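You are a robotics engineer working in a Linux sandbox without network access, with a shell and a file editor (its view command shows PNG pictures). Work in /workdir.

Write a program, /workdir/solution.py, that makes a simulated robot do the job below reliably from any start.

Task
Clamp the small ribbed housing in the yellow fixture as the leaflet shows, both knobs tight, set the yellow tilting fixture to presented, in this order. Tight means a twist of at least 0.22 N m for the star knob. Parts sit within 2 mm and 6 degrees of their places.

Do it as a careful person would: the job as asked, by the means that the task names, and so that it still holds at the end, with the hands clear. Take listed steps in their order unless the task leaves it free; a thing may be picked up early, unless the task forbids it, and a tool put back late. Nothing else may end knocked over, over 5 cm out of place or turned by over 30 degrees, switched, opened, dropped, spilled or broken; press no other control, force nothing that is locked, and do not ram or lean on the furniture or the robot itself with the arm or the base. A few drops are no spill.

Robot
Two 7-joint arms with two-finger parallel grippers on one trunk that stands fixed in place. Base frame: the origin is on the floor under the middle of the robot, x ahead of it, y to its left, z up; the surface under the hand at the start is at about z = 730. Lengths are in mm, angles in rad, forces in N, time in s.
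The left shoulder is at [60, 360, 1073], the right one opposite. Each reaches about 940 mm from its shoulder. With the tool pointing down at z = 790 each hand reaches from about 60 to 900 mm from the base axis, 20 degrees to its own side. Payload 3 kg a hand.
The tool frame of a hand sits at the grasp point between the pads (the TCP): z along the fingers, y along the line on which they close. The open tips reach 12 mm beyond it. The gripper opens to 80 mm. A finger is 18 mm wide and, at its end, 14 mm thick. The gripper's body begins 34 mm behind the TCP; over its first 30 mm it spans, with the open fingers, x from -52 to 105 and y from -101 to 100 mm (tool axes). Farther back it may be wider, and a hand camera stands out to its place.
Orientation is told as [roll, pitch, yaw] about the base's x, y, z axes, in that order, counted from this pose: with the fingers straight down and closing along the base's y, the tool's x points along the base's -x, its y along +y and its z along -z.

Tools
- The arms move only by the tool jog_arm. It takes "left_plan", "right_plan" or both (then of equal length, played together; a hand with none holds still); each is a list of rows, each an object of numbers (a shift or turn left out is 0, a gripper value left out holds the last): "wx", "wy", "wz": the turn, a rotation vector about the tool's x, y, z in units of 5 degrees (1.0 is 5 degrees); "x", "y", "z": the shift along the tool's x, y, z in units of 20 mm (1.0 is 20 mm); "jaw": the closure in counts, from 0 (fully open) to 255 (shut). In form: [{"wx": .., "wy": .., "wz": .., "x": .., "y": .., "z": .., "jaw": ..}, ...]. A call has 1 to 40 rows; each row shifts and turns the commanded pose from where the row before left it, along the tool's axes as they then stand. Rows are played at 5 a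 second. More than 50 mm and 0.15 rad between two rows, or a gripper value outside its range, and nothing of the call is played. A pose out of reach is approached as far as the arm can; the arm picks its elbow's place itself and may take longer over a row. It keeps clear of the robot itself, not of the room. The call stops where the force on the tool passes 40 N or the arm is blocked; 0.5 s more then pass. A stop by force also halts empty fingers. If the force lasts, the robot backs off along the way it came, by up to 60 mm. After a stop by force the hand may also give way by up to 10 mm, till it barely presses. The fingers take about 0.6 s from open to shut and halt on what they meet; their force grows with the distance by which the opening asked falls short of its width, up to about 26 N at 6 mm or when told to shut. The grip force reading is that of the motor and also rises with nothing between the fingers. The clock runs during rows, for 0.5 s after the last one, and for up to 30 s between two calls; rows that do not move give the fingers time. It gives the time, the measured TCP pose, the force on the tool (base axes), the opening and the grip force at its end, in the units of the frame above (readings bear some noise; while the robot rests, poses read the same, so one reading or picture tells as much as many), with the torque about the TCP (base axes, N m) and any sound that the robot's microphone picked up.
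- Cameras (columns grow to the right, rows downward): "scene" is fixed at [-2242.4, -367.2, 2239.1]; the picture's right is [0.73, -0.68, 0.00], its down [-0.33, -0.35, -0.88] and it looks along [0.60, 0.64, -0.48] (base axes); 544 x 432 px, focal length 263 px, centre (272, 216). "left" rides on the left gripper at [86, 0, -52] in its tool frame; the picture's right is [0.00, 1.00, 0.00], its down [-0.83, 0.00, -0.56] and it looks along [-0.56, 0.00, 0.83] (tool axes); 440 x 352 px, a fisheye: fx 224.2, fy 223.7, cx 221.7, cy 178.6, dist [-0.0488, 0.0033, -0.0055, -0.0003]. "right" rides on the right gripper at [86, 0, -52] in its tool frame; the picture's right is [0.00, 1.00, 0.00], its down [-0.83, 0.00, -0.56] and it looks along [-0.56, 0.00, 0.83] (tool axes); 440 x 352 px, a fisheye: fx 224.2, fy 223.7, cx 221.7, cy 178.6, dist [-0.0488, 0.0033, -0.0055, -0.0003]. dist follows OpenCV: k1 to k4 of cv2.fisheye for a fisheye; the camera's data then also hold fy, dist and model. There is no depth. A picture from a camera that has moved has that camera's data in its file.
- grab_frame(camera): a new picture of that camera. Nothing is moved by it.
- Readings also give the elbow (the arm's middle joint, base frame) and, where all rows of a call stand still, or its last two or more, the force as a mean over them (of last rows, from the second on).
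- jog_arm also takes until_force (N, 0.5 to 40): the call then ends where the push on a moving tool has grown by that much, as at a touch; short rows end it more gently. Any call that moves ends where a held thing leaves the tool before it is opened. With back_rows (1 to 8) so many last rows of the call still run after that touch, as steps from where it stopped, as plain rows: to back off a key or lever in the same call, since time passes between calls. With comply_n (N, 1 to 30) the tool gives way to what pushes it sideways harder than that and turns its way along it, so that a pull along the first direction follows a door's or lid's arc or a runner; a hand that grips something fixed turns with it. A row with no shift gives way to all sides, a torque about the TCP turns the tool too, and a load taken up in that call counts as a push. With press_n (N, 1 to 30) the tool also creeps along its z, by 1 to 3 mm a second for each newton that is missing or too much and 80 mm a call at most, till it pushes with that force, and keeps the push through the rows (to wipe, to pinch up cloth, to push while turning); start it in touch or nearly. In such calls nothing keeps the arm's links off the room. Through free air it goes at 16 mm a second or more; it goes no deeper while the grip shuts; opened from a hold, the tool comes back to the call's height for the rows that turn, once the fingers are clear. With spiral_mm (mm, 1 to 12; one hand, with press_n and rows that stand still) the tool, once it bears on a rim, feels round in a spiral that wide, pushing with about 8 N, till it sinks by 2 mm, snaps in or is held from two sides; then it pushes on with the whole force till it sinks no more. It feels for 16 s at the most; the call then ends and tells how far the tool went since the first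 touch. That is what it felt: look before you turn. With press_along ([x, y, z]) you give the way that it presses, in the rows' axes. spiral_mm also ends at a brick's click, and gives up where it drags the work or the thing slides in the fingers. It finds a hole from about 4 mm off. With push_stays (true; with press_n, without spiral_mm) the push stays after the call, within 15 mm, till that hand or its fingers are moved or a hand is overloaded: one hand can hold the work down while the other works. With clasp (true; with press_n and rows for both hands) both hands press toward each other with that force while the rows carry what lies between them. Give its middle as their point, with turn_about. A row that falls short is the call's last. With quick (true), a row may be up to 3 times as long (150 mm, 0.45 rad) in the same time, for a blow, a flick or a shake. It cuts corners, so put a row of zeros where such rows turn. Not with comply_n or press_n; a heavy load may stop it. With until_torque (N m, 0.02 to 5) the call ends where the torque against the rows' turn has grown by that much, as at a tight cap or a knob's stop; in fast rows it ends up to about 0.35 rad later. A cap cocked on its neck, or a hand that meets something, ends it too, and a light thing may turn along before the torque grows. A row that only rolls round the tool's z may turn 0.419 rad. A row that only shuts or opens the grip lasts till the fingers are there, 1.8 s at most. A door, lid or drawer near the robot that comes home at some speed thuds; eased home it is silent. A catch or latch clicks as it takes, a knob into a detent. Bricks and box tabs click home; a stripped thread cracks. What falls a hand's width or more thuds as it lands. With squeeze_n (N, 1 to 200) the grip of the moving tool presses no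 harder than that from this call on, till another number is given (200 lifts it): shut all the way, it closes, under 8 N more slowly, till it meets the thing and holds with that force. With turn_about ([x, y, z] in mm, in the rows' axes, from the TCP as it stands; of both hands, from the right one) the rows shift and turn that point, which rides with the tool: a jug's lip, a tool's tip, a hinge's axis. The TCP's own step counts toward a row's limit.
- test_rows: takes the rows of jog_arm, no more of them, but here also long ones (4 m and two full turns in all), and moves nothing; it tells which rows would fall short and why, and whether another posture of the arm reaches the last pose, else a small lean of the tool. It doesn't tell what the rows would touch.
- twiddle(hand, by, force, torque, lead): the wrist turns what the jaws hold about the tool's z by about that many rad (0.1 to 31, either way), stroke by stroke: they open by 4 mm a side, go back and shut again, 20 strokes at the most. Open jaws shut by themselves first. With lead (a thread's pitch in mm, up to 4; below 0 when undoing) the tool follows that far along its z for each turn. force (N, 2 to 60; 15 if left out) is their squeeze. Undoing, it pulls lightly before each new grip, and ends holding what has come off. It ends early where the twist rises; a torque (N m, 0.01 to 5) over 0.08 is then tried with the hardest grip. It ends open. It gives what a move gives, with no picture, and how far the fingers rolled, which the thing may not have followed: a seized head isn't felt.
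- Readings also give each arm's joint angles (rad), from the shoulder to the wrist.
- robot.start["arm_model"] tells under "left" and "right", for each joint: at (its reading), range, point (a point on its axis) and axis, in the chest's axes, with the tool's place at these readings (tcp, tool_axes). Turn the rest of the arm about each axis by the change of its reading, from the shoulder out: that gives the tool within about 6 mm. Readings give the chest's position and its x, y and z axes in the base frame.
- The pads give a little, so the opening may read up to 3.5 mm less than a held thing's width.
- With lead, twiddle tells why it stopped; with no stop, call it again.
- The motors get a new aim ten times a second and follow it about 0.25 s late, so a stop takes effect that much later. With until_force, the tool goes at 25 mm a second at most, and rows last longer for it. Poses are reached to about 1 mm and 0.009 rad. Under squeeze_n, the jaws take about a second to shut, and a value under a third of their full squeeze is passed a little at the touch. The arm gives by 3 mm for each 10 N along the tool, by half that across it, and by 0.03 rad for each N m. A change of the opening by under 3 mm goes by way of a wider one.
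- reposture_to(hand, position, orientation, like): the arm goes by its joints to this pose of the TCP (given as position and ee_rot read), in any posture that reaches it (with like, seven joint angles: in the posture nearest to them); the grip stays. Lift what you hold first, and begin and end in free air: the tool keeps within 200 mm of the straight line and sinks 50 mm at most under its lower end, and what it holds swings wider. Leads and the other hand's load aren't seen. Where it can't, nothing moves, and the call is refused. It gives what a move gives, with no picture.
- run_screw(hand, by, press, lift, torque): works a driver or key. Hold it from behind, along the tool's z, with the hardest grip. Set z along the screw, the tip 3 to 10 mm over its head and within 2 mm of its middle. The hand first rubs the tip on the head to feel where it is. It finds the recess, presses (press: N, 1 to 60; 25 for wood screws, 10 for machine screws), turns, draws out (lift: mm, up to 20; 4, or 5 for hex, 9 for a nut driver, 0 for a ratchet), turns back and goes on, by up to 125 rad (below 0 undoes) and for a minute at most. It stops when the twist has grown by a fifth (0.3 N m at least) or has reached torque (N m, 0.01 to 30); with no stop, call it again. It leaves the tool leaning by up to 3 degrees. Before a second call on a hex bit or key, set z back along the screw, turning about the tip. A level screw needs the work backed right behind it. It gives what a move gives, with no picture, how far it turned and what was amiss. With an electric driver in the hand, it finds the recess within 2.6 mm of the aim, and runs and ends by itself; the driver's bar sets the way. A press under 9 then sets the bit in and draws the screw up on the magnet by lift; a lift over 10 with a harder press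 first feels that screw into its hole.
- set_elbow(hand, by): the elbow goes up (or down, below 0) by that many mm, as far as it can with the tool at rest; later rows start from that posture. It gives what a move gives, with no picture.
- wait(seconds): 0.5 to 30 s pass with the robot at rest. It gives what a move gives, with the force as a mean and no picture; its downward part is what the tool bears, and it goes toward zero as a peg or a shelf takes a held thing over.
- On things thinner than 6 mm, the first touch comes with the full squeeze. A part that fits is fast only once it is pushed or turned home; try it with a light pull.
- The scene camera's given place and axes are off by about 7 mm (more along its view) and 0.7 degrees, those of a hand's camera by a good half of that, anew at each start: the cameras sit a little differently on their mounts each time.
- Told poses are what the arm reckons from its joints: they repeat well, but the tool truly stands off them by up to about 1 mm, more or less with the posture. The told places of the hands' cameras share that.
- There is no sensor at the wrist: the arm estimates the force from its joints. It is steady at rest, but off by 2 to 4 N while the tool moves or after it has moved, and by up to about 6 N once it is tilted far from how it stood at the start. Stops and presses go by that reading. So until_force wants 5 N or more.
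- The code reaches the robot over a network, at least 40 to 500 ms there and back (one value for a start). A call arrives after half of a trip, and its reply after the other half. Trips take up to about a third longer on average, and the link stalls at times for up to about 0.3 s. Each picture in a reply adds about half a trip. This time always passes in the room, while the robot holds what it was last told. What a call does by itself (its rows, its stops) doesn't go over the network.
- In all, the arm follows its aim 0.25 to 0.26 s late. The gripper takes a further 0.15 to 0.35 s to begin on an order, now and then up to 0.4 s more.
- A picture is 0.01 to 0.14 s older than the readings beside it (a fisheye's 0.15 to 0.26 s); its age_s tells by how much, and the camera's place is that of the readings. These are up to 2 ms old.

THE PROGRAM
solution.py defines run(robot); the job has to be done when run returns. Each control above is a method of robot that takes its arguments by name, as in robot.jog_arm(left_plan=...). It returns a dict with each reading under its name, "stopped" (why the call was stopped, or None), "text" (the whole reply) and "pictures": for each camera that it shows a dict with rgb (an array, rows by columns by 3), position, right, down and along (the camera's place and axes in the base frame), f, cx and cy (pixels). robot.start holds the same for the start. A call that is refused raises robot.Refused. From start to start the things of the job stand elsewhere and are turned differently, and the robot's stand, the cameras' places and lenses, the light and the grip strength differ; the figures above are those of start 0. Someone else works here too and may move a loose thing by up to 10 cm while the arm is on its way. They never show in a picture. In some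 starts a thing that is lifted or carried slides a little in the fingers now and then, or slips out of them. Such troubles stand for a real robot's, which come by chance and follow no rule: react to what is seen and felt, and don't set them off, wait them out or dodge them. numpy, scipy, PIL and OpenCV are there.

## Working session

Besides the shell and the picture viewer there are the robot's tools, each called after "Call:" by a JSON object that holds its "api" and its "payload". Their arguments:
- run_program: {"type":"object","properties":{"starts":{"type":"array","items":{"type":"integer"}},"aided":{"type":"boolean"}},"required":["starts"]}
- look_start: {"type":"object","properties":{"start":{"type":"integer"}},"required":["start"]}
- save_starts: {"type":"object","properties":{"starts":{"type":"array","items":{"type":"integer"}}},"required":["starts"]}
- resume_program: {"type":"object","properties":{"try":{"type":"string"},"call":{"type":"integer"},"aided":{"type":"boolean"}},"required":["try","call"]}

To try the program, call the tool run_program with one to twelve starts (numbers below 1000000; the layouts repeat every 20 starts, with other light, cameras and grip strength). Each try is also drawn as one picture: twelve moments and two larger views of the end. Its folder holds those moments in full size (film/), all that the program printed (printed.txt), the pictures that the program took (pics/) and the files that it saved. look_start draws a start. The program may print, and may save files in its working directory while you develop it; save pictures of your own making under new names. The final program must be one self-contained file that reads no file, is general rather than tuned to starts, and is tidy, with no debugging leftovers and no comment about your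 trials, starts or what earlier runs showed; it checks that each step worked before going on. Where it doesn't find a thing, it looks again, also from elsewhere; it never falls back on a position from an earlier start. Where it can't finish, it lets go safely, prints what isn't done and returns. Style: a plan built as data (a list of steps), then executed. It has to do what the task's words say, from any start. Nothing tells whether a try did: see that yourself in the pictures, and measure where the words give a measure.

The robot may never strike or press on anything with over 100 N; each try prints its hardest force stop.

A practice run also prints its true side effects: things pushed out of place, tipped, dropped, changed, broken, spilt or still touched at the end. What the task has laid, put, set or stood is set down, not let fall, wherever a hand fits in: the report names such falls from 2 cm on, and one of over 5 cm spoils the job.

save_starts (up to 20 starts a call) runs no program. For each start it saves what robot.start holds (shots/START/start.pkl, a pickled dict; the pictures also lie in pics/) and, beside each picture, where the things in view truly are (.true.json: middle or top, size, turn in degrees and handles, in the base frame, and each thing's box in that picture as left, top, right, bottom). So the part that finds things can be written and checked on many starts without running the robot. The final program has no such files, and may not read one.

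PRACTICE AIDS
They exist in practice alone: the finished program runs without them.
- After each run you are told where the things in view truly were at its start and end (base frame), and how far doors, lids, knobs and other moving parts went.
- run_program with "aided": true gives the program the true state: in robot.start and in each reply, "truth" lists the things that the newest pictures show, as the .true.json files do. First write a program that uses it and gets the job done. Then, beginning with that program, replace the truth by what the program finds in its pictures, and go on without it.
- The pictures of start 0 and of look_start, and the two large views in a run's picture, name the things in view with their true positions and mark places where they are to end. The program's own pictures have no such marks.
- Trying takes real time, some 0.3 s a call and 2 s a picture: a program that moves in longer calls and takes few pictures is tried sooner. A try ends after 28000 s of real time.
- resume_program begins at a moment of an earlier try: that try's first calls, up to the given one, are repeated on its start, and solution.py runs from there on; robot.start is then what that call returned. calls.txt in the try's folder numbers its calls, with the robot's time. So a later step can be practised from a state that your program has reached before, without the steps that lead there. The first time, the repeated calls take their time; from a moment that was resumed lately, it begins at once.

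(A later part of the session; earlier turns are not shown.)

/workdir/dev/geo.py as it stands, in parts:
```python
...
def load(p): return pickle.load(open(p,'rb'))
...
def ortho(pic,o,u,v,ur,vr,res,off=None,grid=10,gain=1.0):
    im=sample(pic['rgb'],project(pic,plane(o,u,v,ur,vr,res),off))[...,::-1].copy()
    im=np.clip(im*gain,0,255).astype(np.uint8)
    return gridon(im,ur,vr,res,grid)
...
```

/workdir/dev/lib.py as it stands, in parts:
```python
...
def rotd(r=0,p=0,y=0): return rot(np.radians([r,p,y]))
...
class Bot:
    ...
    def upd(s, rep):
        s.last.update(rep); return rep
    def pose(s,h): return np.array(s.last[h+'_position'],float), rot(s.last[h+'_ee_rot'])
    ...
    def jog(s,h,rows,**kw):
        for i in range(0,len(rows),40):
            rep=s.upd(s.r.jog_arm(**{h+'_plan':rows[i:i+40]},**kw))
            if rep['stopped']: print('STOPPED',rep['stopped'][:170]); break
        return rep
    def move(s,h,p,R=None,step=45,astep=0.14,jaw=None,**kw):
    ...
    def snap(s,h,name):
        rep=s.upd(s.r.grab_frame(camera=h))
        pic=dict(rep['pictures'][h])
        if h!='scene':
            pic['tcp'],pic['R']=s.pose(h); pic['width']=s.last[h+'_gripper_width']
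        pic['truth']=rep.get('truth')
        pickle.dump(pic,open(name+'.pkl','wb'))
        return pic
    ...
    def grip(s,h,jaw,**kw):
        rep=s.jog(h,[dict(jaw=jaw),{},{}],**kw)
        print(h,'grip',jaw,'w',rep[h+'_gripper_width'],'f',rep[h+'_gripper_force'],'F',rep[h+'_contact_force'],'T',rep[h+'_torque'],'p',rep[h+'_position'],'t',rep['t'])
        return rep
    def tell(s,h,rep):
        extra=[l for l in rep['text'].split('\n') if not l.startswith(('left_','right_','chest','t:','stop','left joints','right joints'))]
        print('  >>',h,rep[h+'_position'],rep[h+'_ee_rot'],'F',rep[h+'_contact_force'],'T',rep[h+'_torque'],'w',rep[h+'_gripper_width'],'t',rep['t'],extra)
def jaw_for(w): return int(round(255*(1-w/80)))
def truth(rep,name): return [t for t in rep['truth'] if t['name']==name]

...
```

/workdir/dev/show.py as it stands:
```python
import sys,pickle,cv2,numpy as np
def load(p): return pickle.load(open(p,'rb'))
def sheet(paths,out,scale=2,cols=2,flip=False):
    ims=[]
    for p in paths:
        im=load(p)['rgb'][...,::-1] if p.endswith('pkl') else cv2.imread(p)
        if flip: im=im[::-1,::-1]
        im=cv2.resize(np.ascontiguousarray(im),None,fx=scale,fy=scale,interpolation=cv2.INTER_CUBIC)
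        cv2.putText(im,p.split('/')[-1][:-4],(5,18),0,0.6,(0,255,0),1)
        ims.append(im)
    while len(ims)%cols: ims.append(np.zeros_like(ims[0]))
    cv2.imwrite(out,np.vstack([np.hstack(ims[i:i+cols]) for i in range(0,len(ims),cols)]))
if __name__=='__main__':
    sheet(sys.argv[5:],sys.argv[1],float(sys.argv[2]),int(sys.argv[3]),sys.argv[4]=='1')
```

```bash
cd /workdir; D=$(ls -d runs/* | tail -1); echo $D; grep -E "^\{|^\[|truth|grip|STOPPED|>>" $D/printed.txt | cut -c1-260; tail -3 $D/calls.txt;  python3 dev/show.py dev/a.png 1.0 4 1 $D/{h_lift,h_over,h_done,s_over0,s_done0,k_pre,k_over,k_down}.pkl
```

```text
runs/010_start17
   truth small ribbed housing [391.0, 287.0, 752.0] -63.0 0 [730.0, 774.0]
left grip 255 w 54.1 f 43.8 F [-0.5, 0.7, -1.1] T [-0.15, -0.06, 0.02] p [390.2, 287.0, 766.2] t 9.3
{'name': 'small ribbed housing', 'centre': [391.0, 287.0, 906.0], 'size': [122.0, 57.0, 44.0], 'yaw': -64.0, 'tilt': 0, 'foot_top_z': [884.0, 928.0]}
{'name': 'small ribbed housing', 'centre': [578.0, 82.0, 836.0], 'size': [122.0, 57.0, 44.0], 'yaw': -91.0, 'tilt': 0, 'foot_top_z': [814.0, 859.0]}
STOPPED stopped in row 10 (left hand): the force on the tool changed by as much as was asked; the commanded pose now lies on the row's line, as far along as the tool got
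  >> left [577.9, 82.4, 826.1] [-0.002, 0.0, -1.569] F [0.4, 0.5, -1.8] T [-0.09, 0.04, 0.13] w 54.1 t 19.0 ['head pan, tilt: [0.208, 0.85]']
{'name': 'small ribbed housing', 'centre': [578.0, 82.0, 812.0], 'size': [122.0, 57.0, 44.0], 'yaw': -91.0, 'tilt': 0, 'foot_top_z': [790.0, 834.0]}
left grip 0 w 80.1 f 0.0 F [0.9, 0.7, 0.1] T [-0.12, 0.14, 0.1] p [578.0, 82.3, 825.9] t 21.2
{'name': 'small ribbed housing', 'centre': [578.0, 82.0, 812.0], 'size': [122.0, 57.0, 44.0], 'yaw': -91.0, 'tilt': 0, 'foot_top_z': [790.0, 834.0]}
   truth clamp strap [610.0, 400.0, 735.0] 144.0 0 [730.0, 740.0]
left grip 255 w 21.3 f 43.6 F [1.2, 1.1, 0.9] T [-0.12, 0.14, 0.07] p [611.2, 399.9, 743.6] t 31.5
STOPPED stopped in row 12 (left hand): the force on the tool changed by as much as was asked; the commanded pose now lies on the row's line, as far along as the tool got
  >> left [578.3, 161.6, 847.8] [0.003, 0.002, -1.574] F [0.4, -0.5, 0.4] T [-0.16, 0.12, 0.06] w 21.3 t 40.0 ['head pan, tilt: [0.208, 0.85]']
left grip 128 w 39.3 f 0.1 F [0.8, 0.6, -0.1] T [-0.09, 0.04, 0.03] p [578.4, 162.4, 847.7] t 41.8
[{'name': 'clamp strap', 'centre': [578.0, 163.0, 839.0], 'size': [58.0, 22.0, 10.0], 'yaw': 90.0, 'tilt': 0, 'foot_top_z': [834.0, 844.0]}, {'name': 'clamp strap', 'centre': [692.0, 235.0, 735.0], 'size': [58.0, 22.0, 10.0], 'yaw': -81.0, 'tilt': 0, 'foot_top
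   truth star knob [579.0, -136.0, 740.0] 149.0 0 [730.0, 751.0]
right grip 255 w 32.5 f 44.2 F [-1.4, -0.6, 2.1] T [0.01, -0.08, 0.09] p [578.8, -135.4, 752.4] t 56.5
STOPPED stopped in row 9 (right hand): the force on the tool changed by as much as was asked; the commanded pose now lies on the row's line, as far along as the tool got
  >> right [577.8, 162.0, 874.0] [0.0, 0.0, 1.051] F [1.0, -1.0, 0.8] T [0.01, 0.04, 0.14] w 32.5 t 65.5 ['head pan, tilt: [0.208, 0.85]']
[{'name': 'star knob', 'centre': [578.0, 162.0, 862.0], 'size': [34.0, 34.0, 21.0], 'yaw': 120.0, 'tilt': 0, 'foot_top_z': [851.0, 872.0]}, {'name': 'star knob', 'centre': [717.0, 12.0, 740.0], 'size': [34.0, 34.0, 21.0], 'yaw': 114.0, 'tilt': 0, 'foot_top_z':
42 62.8 s grab_frame
43 65.5 s jog_arm
44 65.8 s grab_frame
```

View /workdir/dev/a.png

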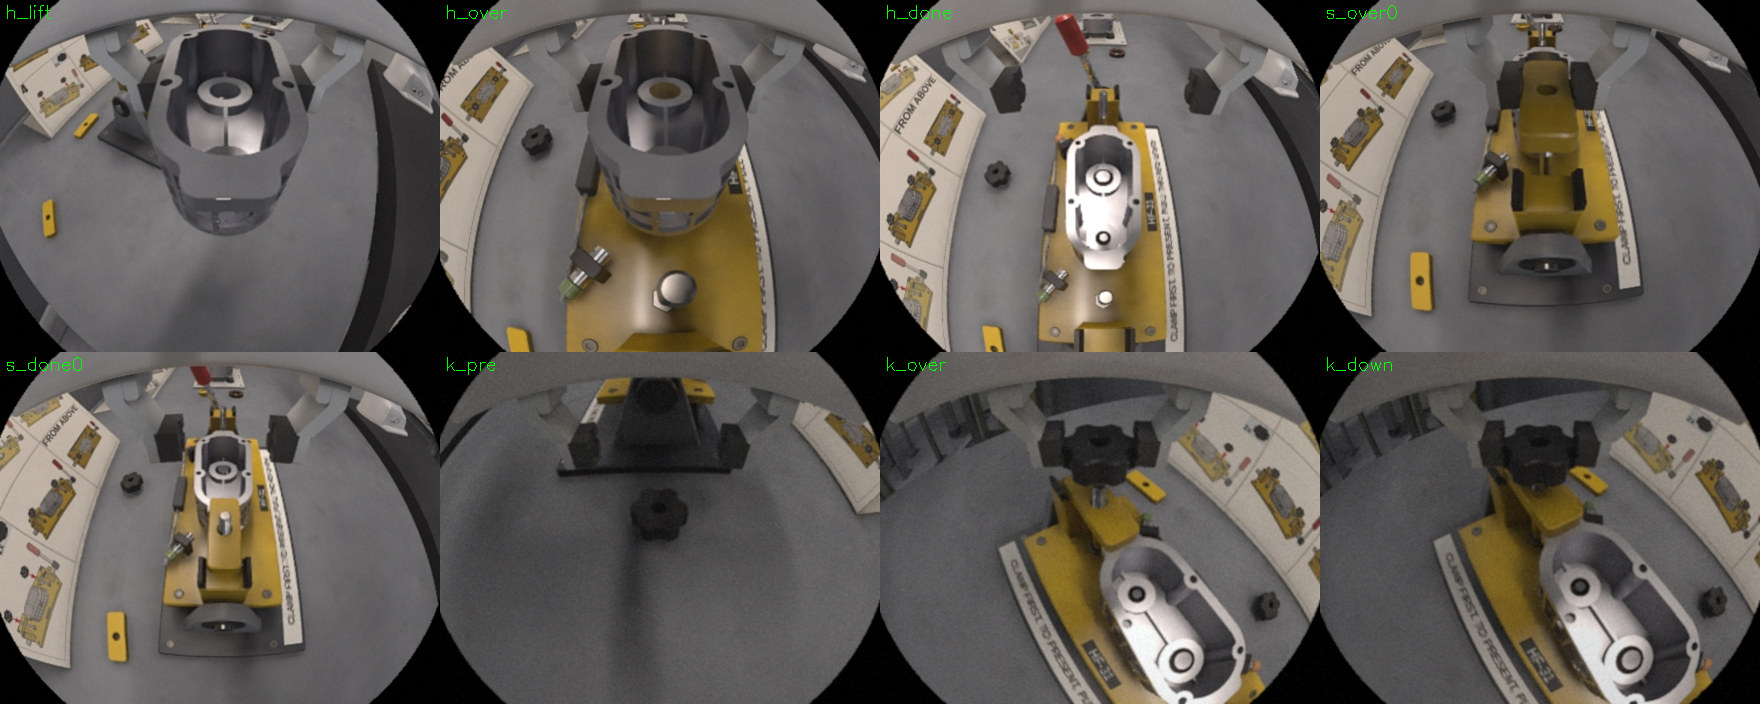

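```bash
cd /workdir; cat > dev/e6.py <<'EOF'
def run(robot):
    b=Bot(robot); h='right'
    for by in (0.5,3,6.28,6.28,15,15,15):
        rep=b.upd(robot.twiddle(hand=h,by=by,force=20,torque=0.3,lead=1.25)); b.tell(h,rep)
        print([k for k in rep if not k.startswith(('left_','right_','chest'))], rep['stopped'])
        b.snap(h,'tw'); print(truth(b.last,'star knob')[0], flush=True)
EOF
cat dev/lib.py dev/e6.py > solution.py
```

```text
(no output)
```

Call:
{"api": "resume_program", "payload": {"try": "runs/010_start17", "call": 44, "aided": true}}

```text
start 17: the program ran to its end; ended at 284 s after 14 calls; force stops 0; side effects: none; picture: runs/011_start17/film.png
truly, at the start (base frame, mm): small ribbed housing middle [391.0, 287.0, 752.0], turned -63.0 degrees; clamp strap middle [610.0, 400.0, 735.0], turned 144.0 degrees; clamp strap middle [692.0, 235.0, 735.0], turned -81.0 degrees; star knob middle [579.0, -136.0, 740.0], turned 149.0 degrees; star knob middle [717.0, 12.0, 740.0], turned 114.0 degrees; yellow tilting fixture middle [581.0, 68.0, 795.0], turned to -0.0 degrees (shut 0.0, open 40.0); wide bore plug middle [623.0, -353.0, 738.0], turned -90.0 degrees; oil seal middle [538.0, -353.0, 736.0], turned -90.0 degrees
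truly, at the end (base frame, mm): small ribbed housing middle [578.0, 82.0, 813.0], turned -91.0 degrees; clamp strap middle [578.0, 163.0, 839.0], turned 90.0 degrees; clamp strap middle [692.0, 235.0, 735.0], turned -81.0 degrees; star knob middle [578.0, 162.0, 854.0], turned 70.0 degrees; star knob middle [717.0, 12.0, 740.0], turned 114.0 degrees; yellow tilting fixture middle [581.0, 68.0, 795.0], turned to -0.0 degrees (shut 0.0, open 40.0); leaflet middle [869.0, 91.0, 863.0], turned -86.0 degrees
truly, parts that move: yellow tilting fixture turns from 0 (shut) to 40 (open) degrees: -0 at the start, -0 to -0 on the way, -0 at the end
ad pan, tilt: [0.208, 0.85]', 'fingers rolled: 3.002', 'strokes: 3']
['stopped', 'text', 't', 'head pan, tilt', 'fingers rolled', 'strokes', 'truth', 'pictures'] None
{'name': 'star knob', 'centre': [578.0, 162.0, 861.0], 'size': [34.0, 34.0, 21.0], 'yaw': -81.0, 'tilt': 0, 'foot_top_z': [851.0, 872.0]}
  >> right [577.7, 162.0, 872.2] [-0.007, -0.005, -0.351] F [1.6, 0.5, 0.9] T [-0.02, 0.2, -0.04] w 51.0 t 120.8 ['head pan, tilt: [0.208, 0.85]', 'fingers rolled: 6.283', 'strokes: 3']
['stopped', 'text', 't', 'head pan, tilt', 'fingers rolled', 'strokes', 'truth', 'pictures'] None
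{'name': 'star knob', 'centre': [578.0, 162.0, 860.0], 'size': [34.0, 34.0, 21.0], 'yaw': -80.0, 'tilt': 0, 'foot_top_z': [850.0, 871.0]}
  >> right [577.6, 162.1, 870.8] [-0.007, 0.002, -0.353] F [1.7, -0.7, -0.5] T [0.08, 0.28, -0.06] w 51.0 t 151.7 ['head pan, tilt: [0.208, 0.85]', 'fingers rolled: 6.283', 'strokes: 3']
['stopped', 'text', 't', 'head pan, tilt', 'fingers rolled', 'strokes', 'truth', 'pictures'] None
{'name': 'star knob', 'centre': [578.0, 162.0, 859.0], 'size': [34.0, 34.0, 21.0], 'yaw': -79.0, 'tilt': 0, 'foot_top_z': [848.0, 869.0]}
  >> right [577.4, 162.0, 867.7] [-0.01, 0.016, 0.351] F [1.3, -0.2, 0.7] T [-0.03, 0.17, 0.1] w 51.0 t 217.9 ['head pan, tilt: [0.208, 0.85]', 'fingers rolled: 14.992', 'strokes: 6']
['stopped', 'text', 't', 'head pan, tilt', 'fingers rolled', 'strokes', 'truth', 'pictures'] None
{'name': 'star knob', 'centre': [578.0, 162.0, 856.0], 'size': [34.0, 34.0, 21.0], 'yaw': 142.0, 'tilt': 0, 'foot_top_z': [845.0, 866.0]}
  >> right [578.1, 161.9, 865.9] [0.009, 0.019, 0.424] F [0.0, -0.5, 0.9] T [0.11, 0.01, 0.02] w 50.7 t 268.8 ['head pan, tilt: [0.208, 0.85]', 'fingers rolled: 6.842', 'strokes: 5']
['stopped', 'text', 't', 'head pan, tilt', 'fingers rolled', 'strokes', 'truth', 'pictures'] the twist at the wrist rose to the torque asked for
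{'name': 'star knob', 'centre': [578.0, 162.0, 854.0], 'size': [34.0, 34.0, 21.0], 'yaw': 78.0, 'tilt': 0, 'foot_top_z': [844.0, 865.0]}
  >> right [578.6, 161.9, 866.0] [0.007, 0.019, 0.203] F [0.5, 0.4, 0.3] T [-0.02, 0.02, 0.06] w 51.0 t 283.5 ['head pan, tilt: [0.208, 0.85]', 'fingers rolled: 0.017', 'strokes: 2']
['stopped', 'text', 't', 'head pan, tilt', 'fingers rolled', 'strokes', 'truth', 'pictures'] the twist at the wrist rose to the torque asked for
{'name': 'star knob', 'centre': [578.0, 162.0, 854.0], 'size': [34.0, 34.0, 21.0], 'yaw': 70.0, 'tilt': 0, 'foot_top_z': [844.0, 865.0]}
```

```bash
cd /workdir; D=$(ls -d runs/* | tail -1); echo $D; head -9 $D/printed.txt | cut -c1-700
```

```text
runs/011_start17
  >> right [578.1, 162.2, 873.9] [0.002, -0.002, 0.547] F [1.3, 1.1, 1.1] T [-0.14, 0.08, 0.14] w 50.7 t 71.3 ['head pan, tilt: [0.208, 0.85]', 'fingers rolled: 0.506', 'strokes: 1']
['stopped', 'text', 't', 'head pan, tilt', 'fingers rolled', 'strokes', 'truth', 'pictures'] None
{'name': 'star knob', 'centre': [578.0, 162.0, 862.0], 'size': [34.0, 34.0, 21.0], 'yaw': 91.0, 'tilt': 0, 'foot_top_z': [851.0, 872.0]}
  >> right [578.0, 162.0, 873.5] [-0.002, 0.0, -0.361] F [1.7, 0.3, 1.7] T [-0.02, 0.02, -0.02] w 51.0 t 89.8 ['head pan, tilt: [0.208, 0.85]', 'fingers rolled: 3.002', 'strokes: 3']
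['stopped', 'text', 't', 'head pan, tilt', 'fingers rolled', 'strokes', 'truth', 'pictures'] None
{'name': 'star knob', 'centre': [578.0, 162.0, 861.0], 'size': [34.0, 34.0, 21.0], 'yaw': -81.0, 'tilt': 0, 'foot_top_z': [851.0, 872.0]}
  >> right [577.7, 162.0, 872.2] [-0.007, -0.005, -0.351] F [1.6, 0.5, 0.9] T [-0.02, 0.2, -0.04] w 51.0 t 120.8 ['head pan, tilt: [0.208, 0.85]', 'fingers rolled: 6.283', 'strokes: 3']
['stopped', 'text', 't', 'head pan, tilt', 'fingers rolled', 'strokes', 'truth', 'pictures'] None
{'name': 'star knob', 'centre': [578.0, 162.0, 860.0], 'size': [34.0, 34.0, 21.0], 'yaw': -80.0, 'tilt': 0, 'foot_top_z': [850.0, 871.0]}
```

```bash
cd /workdir; cat runs/011_start17/calls.txt | tail -16 | tr '\n' ';'; cat > dev/e6.py <<'EOF'
def run(robot):
    b=Bot(robot); h='right'
    Z=np.array([0,0,1.])
    p,R=b.pose(h); p=np.array([578,162,p[2]])
    def knob():
        b.snap(h,'tw'); t=truth(b.last,'star knob')[0]; return t['yaw'],t['foot_top_z']
    y=np.degrees(b.last[h+'_ee_rot'][2])+60
    b.move(h,p,rotd(0,0,y))
    for k in range(6):
        b.grip(h,255)
        rep=b.move(h,p-0.2*Z,rotd(0,0,y-60)); print('T',rep[h+'_torque'],knob())
        b.grip(h,jaw_for(46)); p=p-0.2*Z
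        b.move(h,p,rotd(0,0,y))
    b.grip(h,255)
    for k in range(1,24):
        rep=b.jog(h,[dict(wz=0.8),{},{},{},{},{}])
        print(k*4,'yaw',round(np.degrees(rep[h+'_ee_rot'][2]),1),'T',rep[h+'_torque'],'F',rep[h+'_contact_force'],'w',rep[h+'_gripper_width'],knob(), [l for l in rep['text'].split('\n') if 'sound' in l or 'mean' in l])
EOF
cat dev/lib.py dev/e6.py > solution.py
```

```text
43 65.5 s jog_arm;44 65.8 s grab_frame;45 71.3 s twiddle;46 71.5 s grab_frame;47 89.8 s twiddle;48 90.1 s grab_frame;49 120.8 s twiddle;50 121.1 s grab_frame;51 151.7 s twiddle;52 151.9 s grab_frame;53 217.9 s twiddle;54 218.2 s grab_frame;55 268.8 s twiddle;56 269.1 s grab_frame;57 283.5 s twiddle;58 283.7 s grab_frame;
```

Call:
{"api": "resume_program", "payload": {"try": "runs/011_start17", "call": 54, "aided": true}}

```text
start 17: the program ran to its end; ended at 330 s after 78 calls; force stops 0; side effects: pf knob is still touched; picture: runs/012_start17/film.png
truly, at the start (base frame, mm): small ribbed housing middle [391.0, 287.0, 752.0], turned -63.0 degrees; clamp strap middle [610.0, 400.0, 735.0], turned 144.0 degrees; clamp strap middle [692.0, 235.0, 735.0], turned -81.0 degrees; star knob middle [579.0, -136.0, 740.0], turned 149.0 degrees; star knob middle [717.0, 12.0, 740.0], turned 114.0 degrees; yellow tilting fixture middle [581.0, 68.0, 795.0], turned to -0.0 degrees (shut 0.0, open 40.0); wide bore plug middle [623.0, -353.0, 738.0], turned -90.0 degrees; oil seal middle [538.0, -353.0, 736.0], turned -90.0 degrees
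truly, at the end (base frame, mm): small ribbed housing middle [578.0, 83.0, 814.0], turned -90.0 degrees; clamp strap middle [578.0, 163.0, 839.0], turned 90.0 degrees; clamp strap middle [692.0, 235.0, 735.0], turned -81.0 degrees; star knob middle [578.0, 162.0, 854.0], turned 51.0 degrees; star knob middle [717.0, 12.0, 740.0], turned 114.0 degrees; yellow tilting fixture middle [581.0, 68.0, 795.0], turned to 0.0 degrees (shut 0.0, open 40.0); leaflet middle [869.0, 91.0, 863.0], turned -86.0 degrees
truly, parts that move: yellow tilting fixture turns from 0 (shut) to 40 (open) degrees: -0 at the start, -0 to 0.2 on the way, 0 at the end
]', 'right_mean force: [1.62, -0.63, 0.02]']
36 yaw 44.5 T [-0.06, 0.03, 0.06] F [-0.3, 0.0, 0.7] w 32.2 (107.0, [844.0, 865.0]) ['left_mean force: [1.13, 1.22, -0.44]', 'right_mean force: [-0.16, 0.1, 0.52]']
40 yaw 40.4 T [0.04, 0.13, 0.16] F [0.8, -1.1, -0.8] w 32.2 (103.0, [844.0, 865.0]) ['left_mean force: [1.2, 1.41, -0.35]', 'right_mean force: [0.87, -0.52, -1.14]']
44 yaw 36.5 T [0.25, 0.06, 0.16] F [1.2, -0.9, -0.1] w 32.2 (99.0, [844.0, 865.0]) ['left_mean force: [1.31, 1.46, -0.1]', 'right_mean force: [1.53, -1.15, 0.05]']
48 yaw 32.5 T [-0.01, 0.2, 0.09] F [3.2, -0.2, -1.0] w 32.2 (95.0, [844.0, 865.0]) ['left_mean force: [1.76, 1.46, 0.05]', 'right_mean force: [2.71, -0.82, -0.77]']
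52 yaw 28.4 T [-0.11, 0.38, 0.1] F [1.7, -0.4, 0.5] w 32.5 (91.0, [844.0, 865.0]) ['left_mean force: [1.68, 1.29, 0.18]', 'right_mean force: [2.33, 0.23, 0.08]']
56 yaw 24.6 T [-0.07, 0.34, 0.11] F [0.8, -0.6, -0.3] w 32.5 (87.0, [844.0, 865.0]) ['left_mean force: [1.52, 0.95, 0.56]', 'right_mean force: [1.85, 0.48, -0.54]']
60 yaw 20.6 T [-0.12, 0.13, 0.14] F [0.7, 0.8, 0.3] w 32.5 (83.0, [844.0, 865.0]) ['left_mean force: [1.37, 1.25, 0.31]', 'right_mean force: [1.37, 1.0, 0.16]']
64 yaw 16.4 T [-0.26, -0.03, 0.21] F [1.6, 3.3, -1.2] w 32.5 (79.0, [844.0, 865.0]) ['left_mean force: [1.21, 1.08, -0.02]', 'right_mean force: [0.0, 1.38, -0.96]']
68 yaw 12.5 T [-0.02, 0.05, 0.25] F [1.8, 2.3, -0.7] w 32.5 (75.0, [844.0, 865.0]) ['left_mean force: [1.34, 1.29, 0.18]', 'right_mean force: [0.43, 0.61, -0.23]']
72 yaw 8.8 T [-0.12, 0.05, 0.15] F [1.0, 0.9, -0.6] w 32.5 (71.0, [844.0, 865.0]) ['left_mean force: [0.97, 1.58, 0.1]', 'right_mean force: [0.63, -0.67, -0.21]']
76 yaw 4.8 T [0.05, -0.05, 0.32] F [2.5, 1.6, 0.7] w 32.5 (67.0, [844.0, 865.0]) ['left_mean force: [1.45, 1.66, 0.18]', 'right_mean force: [0.92, -0.46, 1.06]']
80 yaw 0.7 T [-0.02, 0.11, 0.33] F [0.9, -1.3, 1.4] w 32.2 (63.0, [844.0, 865.0]) ['left_mean force: [1.58, 1.86, -0.17]', 'right_mean force: [1.13, -1.15, 1.44]']
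84 yaw -3.1 T [-0.02, -0.02, 0.29] F [1.2, 4.9, 0.4] w 32.5 (59.0, [844.0, 865.0]) ['left_mean force: [1.52, 1.35, -0.17]', 'right_mean force: [1.43, 3.81, 0.96]']
88 yaw -7.1 T [-0.18, 0.1, 0.35] F [1.6, 6.1, 0.1] w 32.5 (55.0, [844.0, 865.0]) ['left_mean force: [1.57, 1.61, 0.09]', 'right_mean force: [0.75, 4.48, 0.21]']
92 yaw -11.3 T [0.09, -0.03, 0.31] F [1.0, 4.7, 0.0] w 32.5 (51.0, [844.0, 865.0]) ['left_mean force: [1.64, 1.45, -0.23]', 'right_mean force: [1.41, 4.56, 0.37]']
```

```bash
cd /workdir; D=$(ls -d runs/* | tail -1); echo $D; grep -vE "move|grip" $D/printed.txt | cut -c1-200;  grep "grip 255" $D/printed.txt | cut -c1-200
```

```text
runs/012_start17
T [0.07, 0.09, 0.02] (82.0, [845.0, 866.0])
T [-0.15, 0.18, 0.05] (22.0, [845.0, 866.0])
T [0.08, 0.02, 0.08] (-38.0, [845.0, 866.0])
T [0.05, 0.28, -0.14] (-97.0, [844.0, 865.0])
T [-0.1, 0.2, 0.11] (-157.0, [844.0, 865.0])
T [-0.08, 0.21, -0.07] (143.0, [844.0, 865.0])
4 yaw 76.5 T [-0.06, 0.17, 0.09] F [2.3, 0.9, 0.4] w 32.2 (139.0, [844.0, 865.0]) ['left_mean force: [1.18, 1.12, -1.13]', 'right_mean force: [2.24, 1.19, 0.54]']
8 yaw 72.5 T [0.11, 0.16, 0.19] F [3.2, -0.3, 0.4] w 32.2 (135.0, [844.0, 865.0]) ['left_mean force: [0.99, 0.8, -0.89]', 'right_mean force: [2.95, -0.16, 0.89]']
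12 yaw 68.5 T [-0.01, 0.09, 0.03] F [1.5, 0.3, 0.1] w 32.2 (131.0, [844.0, 865.0]) ['left_mean force: [1.06, 0.91, -0.37]', 'right_mean force: [1.31, 0.39, 0.33]']
16 yaw 64.3 T [-0.03, -0.1, 0.01] F [0.7, 0.6, 1.8] w 32.2 (127.0, [844.0, 865.0]) ['left_mean force: [1.27, 1.26, -0.24]', 'right_mean force: [0.4, 0.64, 2.08]']
20 yaw 60.4 T [-0.1, 0.09, 0.14] F [0.8, 0.2, 1.3] w 32.2 (123.0, [844.0, 865.0]) ['left_mean force: [1.19, 1.21, -0.03]', 'right_mean force: [1.32, 0.46, 1.39]']
24 yaw 56.6 T [0.09, 0.16, 0.0] F [0.4, -0.5, 1.5] w 32.2 (119.0, [844.0, 865.0]) ['left_mean force: [1.1, 1.39, 0.08]', 'right_mean force: [0.43, -0.07, 1.33]']
28 yaw 52.3 T [-0.08, 0.13, 0.06] F [1.5, -0.8, 1.7] w 32.2 (114.0, [844.0, 865.0]) ['left_mean force: [0.91, 1.23, -0.08]', 'right_mean force: [1.18, -0.73, 1.67]']
32 yaw 48.5 T [0.05, 0.09, 0.0] F [1.5, -0.3, 0.2] w 32.2 (111.0, [844.0, 865.0]) ['left_mean force: [0.87, 1.2, -0.46]', 'right_mean force: [1.62, -0.63, 0.02]']
36 yaw 44.5 T [-0.06, 0.03, 0.06] F [-0.3, 0.0, 0.7] w 32.2 (107.0, [844.0, 865.0]) ['left_mean force: [1.13, 1.22, -0.44]', 'right_mean force: [-0.16, 0.1, 0.52]']
40 yaw 40.4 T [0.04, 0.13, 0.16] F [0.8, -1.1, -0.8] w 32.2 (103.0, [844.0, 865.0]) ['left_mean force: [1.2, 1.41, -0.35]', 'right_mean force: [0.87, -0.52, -1.14]']
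44 yaw 36.5 T [0.25, 0.06, 0.16] F [1.2, -0.9, -0.1] w 32.2 (99.0, [844.0, 865.0]) ['left_mean force: [1.31, 1.46, -0.1]', 'right_mean force: [1.53, -1.15, 0.05]']
48 yaw 32.5 T [-0.01, 0.2, 0.09] F [3.2, -0.2, -1.0] w 32.2 (95.0, [844.0, 865.0]) ['left_mean force: [1.76, 1.46, 0.05]', 'right_mean force: [2.71, -0.82, -0.77]']
52 yaw 28.4 T [-0.11, 0.38, 0.1] F [1.7, -0.4, 0.5] w 32.5 (91.0, [844.0, 865.0]) ['left_mean force: [1.68, 1.29, 0.18]', 'right_mean force: [2.33, 0.23, 0.08]']
56 yaw 24.6 T [-0.07, 0.34, 0.11] F [0.8, -0.6, -0.3] w 32.5 (87.0, [844.0, 865.0]) ['left_mean force: [1.52, 0.95, 0.56]', 'right_mean force: [1.85, 0.48, -0.54]']
60 yaw 20.6 T [-0.12, 0.13, 0.14] F [0.7, 0.8, 0.3] w 32.5 (83.0, [844.0, 865.0]) ['left_mean force: [1.37, 1.25, 0.31]', 'right_mean force: [1.37, 1.0, 0.16]']
64 yaw 16.4 T [-0.26, -0.03, 0.21] F [1.6, 3.3, -1.2] w 32.5 (79.0, [844.0, 865.0]) ['left_mean force: [1.21, 1.08, -0.02]', 'right_mean force: [0.0, 1.38, -0.96]']
68 yaw 12.5 T [-0.02, 0.05, 0.25] F [1.8, 2.3, -0.7] w 32.5 (75.0, [844.0, 865.0]) ['left_mean force: [1.34, 1.29, 0.18]', 'right_mean force: [0.43, 0.61, -0.23]']
72 yaw 8.8 T [-0.12, 0.05, 0.15] F [1.0, 0.9, -0.6] w 32.5 (71.0, [844.0, 865.0]) ['left_mean force: [0.97, 1.58, 0.1]', 'right_mean force: [0.63, -0.67, -0.21]']
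76 yaw 4.8 T [0.05, -0.05, 0.32] F [2.5, 1.6, 0.7] w 32.5 (67.0, [844.0, 865.0]) ['left_mean force: [1.45, 1.66, 0.18]', 'right_mean force: [0.92, -0.46, 1.06]']
80 yaw 0.7 T [-0.02, 0.11, 0.33] F [0.9, -1.3, 1.4] w 32.2 (63.0, [844.0, 865.0]) ['left_mean force: [1.58, 1.86, -0.17]', 'right_mean force: [1.13, -1.15, 1.44]']
84 yaw -3.1 T [-0.02, -0.02, 0.29] F [1.2, 4.9, 0.4] w 32.5 (59.0, [844.0, 865.0]) ['left_mean force: [1.52, 1.35, -0.17]', 'right_mean force: [1.43, 3.81, 0.96]']
88 yaw -7.1 T [-0.18, 0.1, 0.35] F [1.6, 6.1, 0.1] w 32.5 (55.0, [844.0, 865.0]) ['left_mean force: [1.57, 1.61, 0.09]', 'right_mean force: [0.75, 4.48, 0.21]']
92 yaw -11.3 T [0.09, -0.03, 0.31] F [1.0, 4.7, 0.0] w 32.5 (51.0, [844.0, 865.0]) ['left_mean force: [1.64, 1.45, -0.23]', 'right_mean force: [1.41, 4.56, 0.37]']
right grip 255 w 32.2 f 44.3 F [1.2, -0.9, 2.1] T [-0.02, 0.15, 0.02] p [577.6, 161.2, 868.3] t 222.5
right grip 255 w 33.0 f 43.8 F [2.2, -2.1, 0.5] T [0.24, 0.28, 0.08] p [577.6, 161.2, 868.7] t 231.2
right grip 255 w 32.5 f 43.8 F [1.4, 0.2, 0.4] T [-0.13, -0.02, 0.03] p [577.6, 161.7, 868.0] t 240.0
right grip 255 w 32.2 f 44.3 F [1.4, 0.0, -0.3] T [-0.04, 0.13, -0.07] p [577.6, 161.4, 868.3] t 248.7
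right grip 255 w 33.0 f 43.8 F [1.8, -0.5, -0.7] T [0.04, 0.18, -0.02] p [577.7, 161.5, 868.4] t 257.9
right grip 255 w 32.5 f 43.8 F [2.1, 0.1, 0.7] T [-0.01, 0.08, -0.01] p [577.4, 161.2, 868.0] t 266.4
right grip 255 w 32.2 f 44.0 F [1.4, -0.5, 1.0] T [-0.01, 0.41, 0.08] p [577.6, 161.1, 868.0] t 275.4
```

```bash
cd /workdir
cat > dev/e6.py <<'EOF'
def run(robot):
    b=Bot(robot); h='right'
    P=np.array([578.,82-153,798])
    p,R=b.pose(h); b.move(h,[p[0],p[1],1000],R,jaw=jaw_for(60))
    def at(a,r=106): return P+r*np.array([np.sin(np.radians(a)),0,np.cos(np.radians(a))]), rotd(0,a-10,0)
    b.move(h,*at(20,190))
    p0,Ra=b.cmd[h]
    print(robot.test_rows(right_plan=[dict(x=-5),dict(x=-15),dict(x=15),dict(wz=30),dict(wz=-30)]))
    print(robot.test_rows(right_plan=[dict(x=-5)]))
    b.snap(h,'l0')
    b.move(h,*at(20),step=20); b.grip(h,255); b.snap(h,'l1')
    for a in range(16,-27,-3):
        rep=b.move(h,*at(a),step=4); print([l for l in rep['text'].split('\n') if 'sound' in l],rep[h+'_torque'])
        b.snap(h,'l2'); print(a,truth(b.last,'yellow tilting fixture')[0]['now'])
        if np.linalg.norm(rep[h+'_contact_force'])>22: break
    b.grip(h,jaw_for(60)); b.move(h,*at(-20,200)); b.upd(robot.wait(seconds=5)); b.snap(h,'l3');print(truth(b.last,'yellow tilting fixture')[0]['now'])
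EOF
cat dev/lib.py dev/e6.py > solution.py
```

```text
(no output)
```

Call:
{"api": "resume_program", "payload": {"try": "runs/011_start17", "call": 54, "aided": true}}

```text
start 17: the program ran to its end; ended at 261 s after 40 calls; force stops 0; side effects: none; picture: runs/013_start17/film.png
truly, at the start (base frame, mm): small ribbed housing middle [391.0, 287.0, 752.0], turned -63.0 degrees; clamp strap middle [610.0, 400.0, 735.0], turned 144.0 degrees; clamp strap middle [692.0, 235.0, 735.0], turned -81.0 degrees; star knob middle [579.0, -136.0, 740.0], turned 149.0 degrees; star knob middle [717.0, 12.0, 740.0], turned 114.0 degrees; yellow tilting fixture middle [581.0, 68.0, 795.0], turned to -0.0 degrees (shut 0.0, open 40.0); wide bore plug middle [623.0, -353.0, 738.0], turned -90.0 degrees; oil seal middle [538.0, -353.0, 736.0], turned -90.0 degrees
truly, at the end (base frame, mm): small ribbed housing middle [569.0, 82.0, 809.0], turned -90.0 degrees; clamp strap middle [551.0, 163.0, 829.0], turned 90.0 degrees; clamp strap middle [692.0, 235.0, 735.0], turned -81.0 degrees; star knob middle [541.0, 162.0, 842.0], turned 135.0 degrees; star knob middle [717.0, 12.0, 740.0], turned 114.0 degrees; yellow tilting fixture middle [583.0, 68.0, 798.0], turned to 39.9 degrees (shut 0.0, open 40.0); oil seal middle [538.0, -353.0, 736.0], turned -90.0 degrees; wide bore plug middle [623.0, -353.0, 738.0], turned -90.0 degrees; leaflet middle [869.0, 91.0, 863.0], turned -86.0 degrees
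truly, parts that move: yellow tilting fixture turns from 0 (shut) to 40 (open) degrees: -0 at the start, -0 to 40 on the way, 39.9 at the end
'size': [420.0, 193.0, 265.0], 'yaw': -86.0, 'tilt': 0, 'foot_top_z': [730.0, 995.0]}, {'name': 'wide bore plug', 'centre': [623.0, -353.0, 738.0], 'size': [34.0, 34.0, 17.0], 'yaw': -90.0, 'tilt': 0, 'foot_top_z': [730.0, 747.0]}, {'name': 'oil seal', 'centre': [538.0, -353.0, 736.0], 'size': [40.0, 40.0, 12.0], 'yaw': -90.0, 'tilt': 0, 'foot_top_z': [730.0, 742.0]}], 'pictures': {}}
right move [614.3 -71.  897.6] err [ 1.1 -1.   0.3] 0.0098 F [1.1, 0.0, 0.5] w 59.8 t 225.9
right grip 255 w 21.8 f 44.4 F [0.2, 1.1, 0.6] T [0.12, 0.06, 0.08] p [615.1, -70.9, 897.1] t 227.8
right move [607.2 -71.  899.9] err [ 2.1  0.1 -0.7] 0.0064 F [4.7, 0.8, -2.8] w 21.8 t 229.4
[] [0.63, 0.33, 0.01]
16 3.3
right move [601.8 -71.  901.3] err [ 2.5  0.  -0.7] 0.0035 F [7.1, 3.4, -1.5] w 21.8 t 231.0
[] [-0.12, 0.12, 0.02]
13 6.2
right move [596.4 -71.  902.4] err [ 2.4  0.  -0.4] 0.0028 F [5.3, 1.7, -3.2] w 21.8 t 232.6
[] [0.42, 0.2, 0.02]
10 9.2
right move [590.9 -71.  903.2] err [ 2.5  0.  -0.4] 0.0042 F [6.6, 6.2, -5.0] w 21.8 t 234.1
[] [0.02, -0.2, 0.05]
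7 12.2
right move [585.4 -71.  903.7] err [ 2.6  0.1 -0.1] 0.0024 F [6.1, 3.9, -0.4] w 21.8 t 235.7
[] [0.22, 0.08, 0.26]
4 15.1
right move [579.8 -71.  904. ] err [ 2.6  0.  -0.1] 0.0029 F [6.8, 4.4, -1.3] w 21.8 t 237.3
[] [-0.44, 0.05, -0.21]
1 18.1
right move [574.3 -71.  903.9] err [2.7 0.  0.2] 0.0011 F [7.0, 4.4, -0.2] w 21.8 t 238.9
[] [-0.09, -0.02, 0.02]
-2 21.0
right move [568.8 -71.  903.6] err [ 3.2 -0.2  0.1] 0.0043 F [5.7, 3.9, -0.8] w 21.8 t 240.5
[] [-0.41, -0.08, -0.2]
-5 23.6
right move [563.2 -71.  903. ] err [ 0.9 -0.2  0.1] 0.014 F [9.4, 1.9, 0.7] w 21.8 t 242.2
[] [-0.01, -0.17, -0.12]
-8 27.9
right move [557.8 -71.  902.1] err [1.  0.  0.2] 0.0068 F [10.0, 3.6, 0.3] w 21.8 t 243.8
[] [-0.25, -0.23, -0.25]
-11 30.8
right move [552.4 -71.  900.9] err [0.5 0.1 0.3] 0.0074 F [8.6, 2.7, 0.5] w 21.8 t 245.4
[] [0.1, -0.02, -0.03]
-14 34.1
right move [547.  -71.  899.4] err [ 0.2 -0.1  0.3] 0.0068 F [8.2, 4.9, 0.2] w 21.8 t 247.0
[] [-0.14, -0.2, -0.45]
-17 37.2
right move [541.7 -71.  897.6] err [ 0.8 -0.1  0.4] 0.0039 F [7.5, 2.9, 0.7] w 21.8 t 248.8
[] [0.1, -0.11, -0.39]
-20 39.9
right move [536.6 -71.  895.6] err [ 5.5 -0.1  2.3] 0.007 F [23.4, 8.6, 5.3] w 21.8 t 250.3
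[] [0.06, 0.44, -0.27]
-23 40.0
right grip 64 w 59.8 f 0.2 F [3.0, -1.5, 1.9] T [0.15, 0.21, -0.01] p [542.2, -71.1, 897.9] t 253.3
right move [509.6 -71.  985.9] err [-7.2 -1.1 -2.6] 0.0132 F [2.7, 0.2, 1.4] w 59.8 t 254.7
39.9
```

```bash
cd /workdir; D=$(ls -d runs/* | tail -1); echo $D; cut -c1-900 $D/printed.txt | sed 's/right move//; s/ w [0-9.]* t.*//' | head -40
```

```text
runs/013_start17
 [ 577.5  162.1 1000. ] err [ 0.1 -1.3  0.8] 0.0 F [1.3, -0.5, -1.0]
 [643.  -71.  976.5] err [ 1.   0.  -0.9] 0.0098 F [0.6, 0.6, 1.2]
{'stopped': None, 'text': 'right hand would fall short: row 2, 3, 4, 5 (row 2: the arm is stretched; short by 272.0 mm and 0.0 rad; another posture of the arm reaches the last pose)', 'right hand would fall short': 'row 2, 3, 4, 5 (row 2: the arm is stretched; short by 272.0 mm and 0.0 rad; another posture of the arm reaches the last pose)', 'truth': [{'name': 'small ribbed housing', 'centre': [578.0, 82.0, 812.0], 'size': [122.0, 57.0, 44.0], 'yaw': -91.0, 'tilt': 0, 'foot_top_z': [790.0, 834.0]}, {'name': 'clamp strap', 'centre': [578.0, 163.0, 839.0], 'size': [58.0, 22.0, 10.0], 'yaw': 90.0, 'tilt': 0, 'foot_top_z': [834.0, 844.0]}, {'name': 'clamp strap', 'centre': [692.0, 235.0, 735.0], 'size': [58.0, 22.0, 10.0], 'yaw': -81.0, 'tilt': 0, 'foot_top_z': [730.0, 740.0]}, {'name': 'star knob', 'centre': [578.0, 162.0, 856.0], 'size': [34.0, 34.0, 21.0], 'yaw': 142.0, 'tilt': 0, 'foot_t
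{'stopped': None, 'text': 'every row is in reach', 'every row is in reach': '', 'truth': [{'name': 'small ribbed housing', 'centre': [578.0, 82.0, 812.0], 'size': [122.0, 57.0, 44.0], 'yaw': -91.0, 'tilt': 0, 'foot_top_z': [790.0, 834.0]}, {'name': 'clamp strap', 'centre': [578.0, 163.0, 839.0], 'size': [58.0, 22.0, 10.0], 'yaw': 90.0, 'tilt': 0, 'foot_top_z': [834.0, 844.0]}, {'name': 'clamp strap', 'centre': [692.0, 235.0, 735.0], 'size': [58.0, 22.0, 10.0], 'yaw': -81.0, 'tilt': 0, 'foot_top_z': [730.0, 740.0]}, {'name': 'star knob', 'centre': [578.0, 162.0, 856.0], 'size': [34.0, 34.0, 21.0], 'yaw': 142.0, 'tilt': 0, 'foot_top_z': [845.0, 866.0]}, {'name': 'star knob', 'centre': [717.0, 12.0, 740.0], 'size': [34.0, 34.0, 21.0], 'yaw': 114.0, 'tilt': 0, 'foot_top_z': [730.0, 751.0]}, {'name': 'yellow tilting fixture', 'centre': [581.0, 68.0, 795.0], 'handles': [[611.0, -71.0, 888.0]],
 [614.3 -71.  897.6] err [ 1.1 -1.   0.3] 0.0098 F [1.1, 0.0, 0.5]
right grip 255 w 21.8 f 44.4 F [0.2, 1.1, 0.6] T [0.12, 0.06, 0.08] p [615.1, -70.9, 897.1] t 227.8
 [607.2 -71.  899.9] err [ 2.1  0.1 -0.7] 0.0064 F [4.7, 0.8, -2.8]
[] [0.63, 0.33, 0.01]
16 3.3
 [601.8 -71.  901.3] err [ 2.5  0.  -0.7] 0.0035 F [7.1, 3.4, -1.5]
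[] [-0.12, 0.12, 0.02]
13 6.2
 [596.4 -71.  902.4] err [ 2.4  0.  -0.4] 0.0028 F [5.3, 1.7, -3.2]
[] [0.42, 0.2, 0.02]
10 9.2
 [590.9 -71.  903.2] err [ 2.5  0.  -0.4] 0.0042 F [6.6, 6.2, -5.0]
[] [0.02, -0.2, 0.05]
7 12.2
 [585.4 -71.  903.7] err [ 2.6  0.1 -0.1] 0.0024 F [6.1, 3.9, -0.4]
[] [0.22, 0.08, 0.26]
4 15.1
 [579.8 -71.  904. ] err [ 2.6  0.  -0.1] 0.0029 F [6.8, 4.4, -1.3]
[] [-0.44, 0.05, -0.21]
1 18.1
 [574.3 -71.  903.9] err [2.7 0.  0.2] 0.0011 F [7.0, 4.4, -0.2]
[] [-0.09, -0.02, 0.02]
-2 21.0
 [568.8 -71.  903.6] err [ 3.2 -0.2  0.1] 0.0043 F [5.7, 3.9, -0.8]
[] [-0.41, -0.08, -0.2]
-5 23.6
 [563.2 -71.  903. ] err [ 0.9 -0.2  0.1] 0.014 F [9.4, 1.9, 0.7]
[] [-0.01, -0.17, -0.12]
-8 27.9
 [557.8 -71.  902.1] err [1.  0.  0.2] 0.0068 F [10.0, 3.6, 0.3]
[] [-0.25, -0.23, -0.25]
-11 30.8
 [552.4 -71.  900.9] err [0.5 0.1 0.3] 0.0074 F [8.6, 2.7, 0.5]
[] [0.1, -0.02, -0.03]
-14 34.1
 [547.  -71.  899.4] err [ 0.2 -0.1  0.3] 0.0068 F [8.2, 4.9, 0.2]
```

```bash
cd /workdir/dev
cat > g3.py <<'EOF'
from geo import *
ims=[]
for n,ax in (('grip0',0),('grip1',1)):
    p=load(f'../runs/004_start6/{n}.pkl'); t,R=p['other']
    ims.append(ortho(p,t,R[:,ax],-R[:,2],(-125,125),(-25,230),0.33,None,grid=20,gain=1.7))
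cv2.imwrite('a.png',np.hstack(ims))
EOF
python3 g3.py
```

```text
(no output)
```

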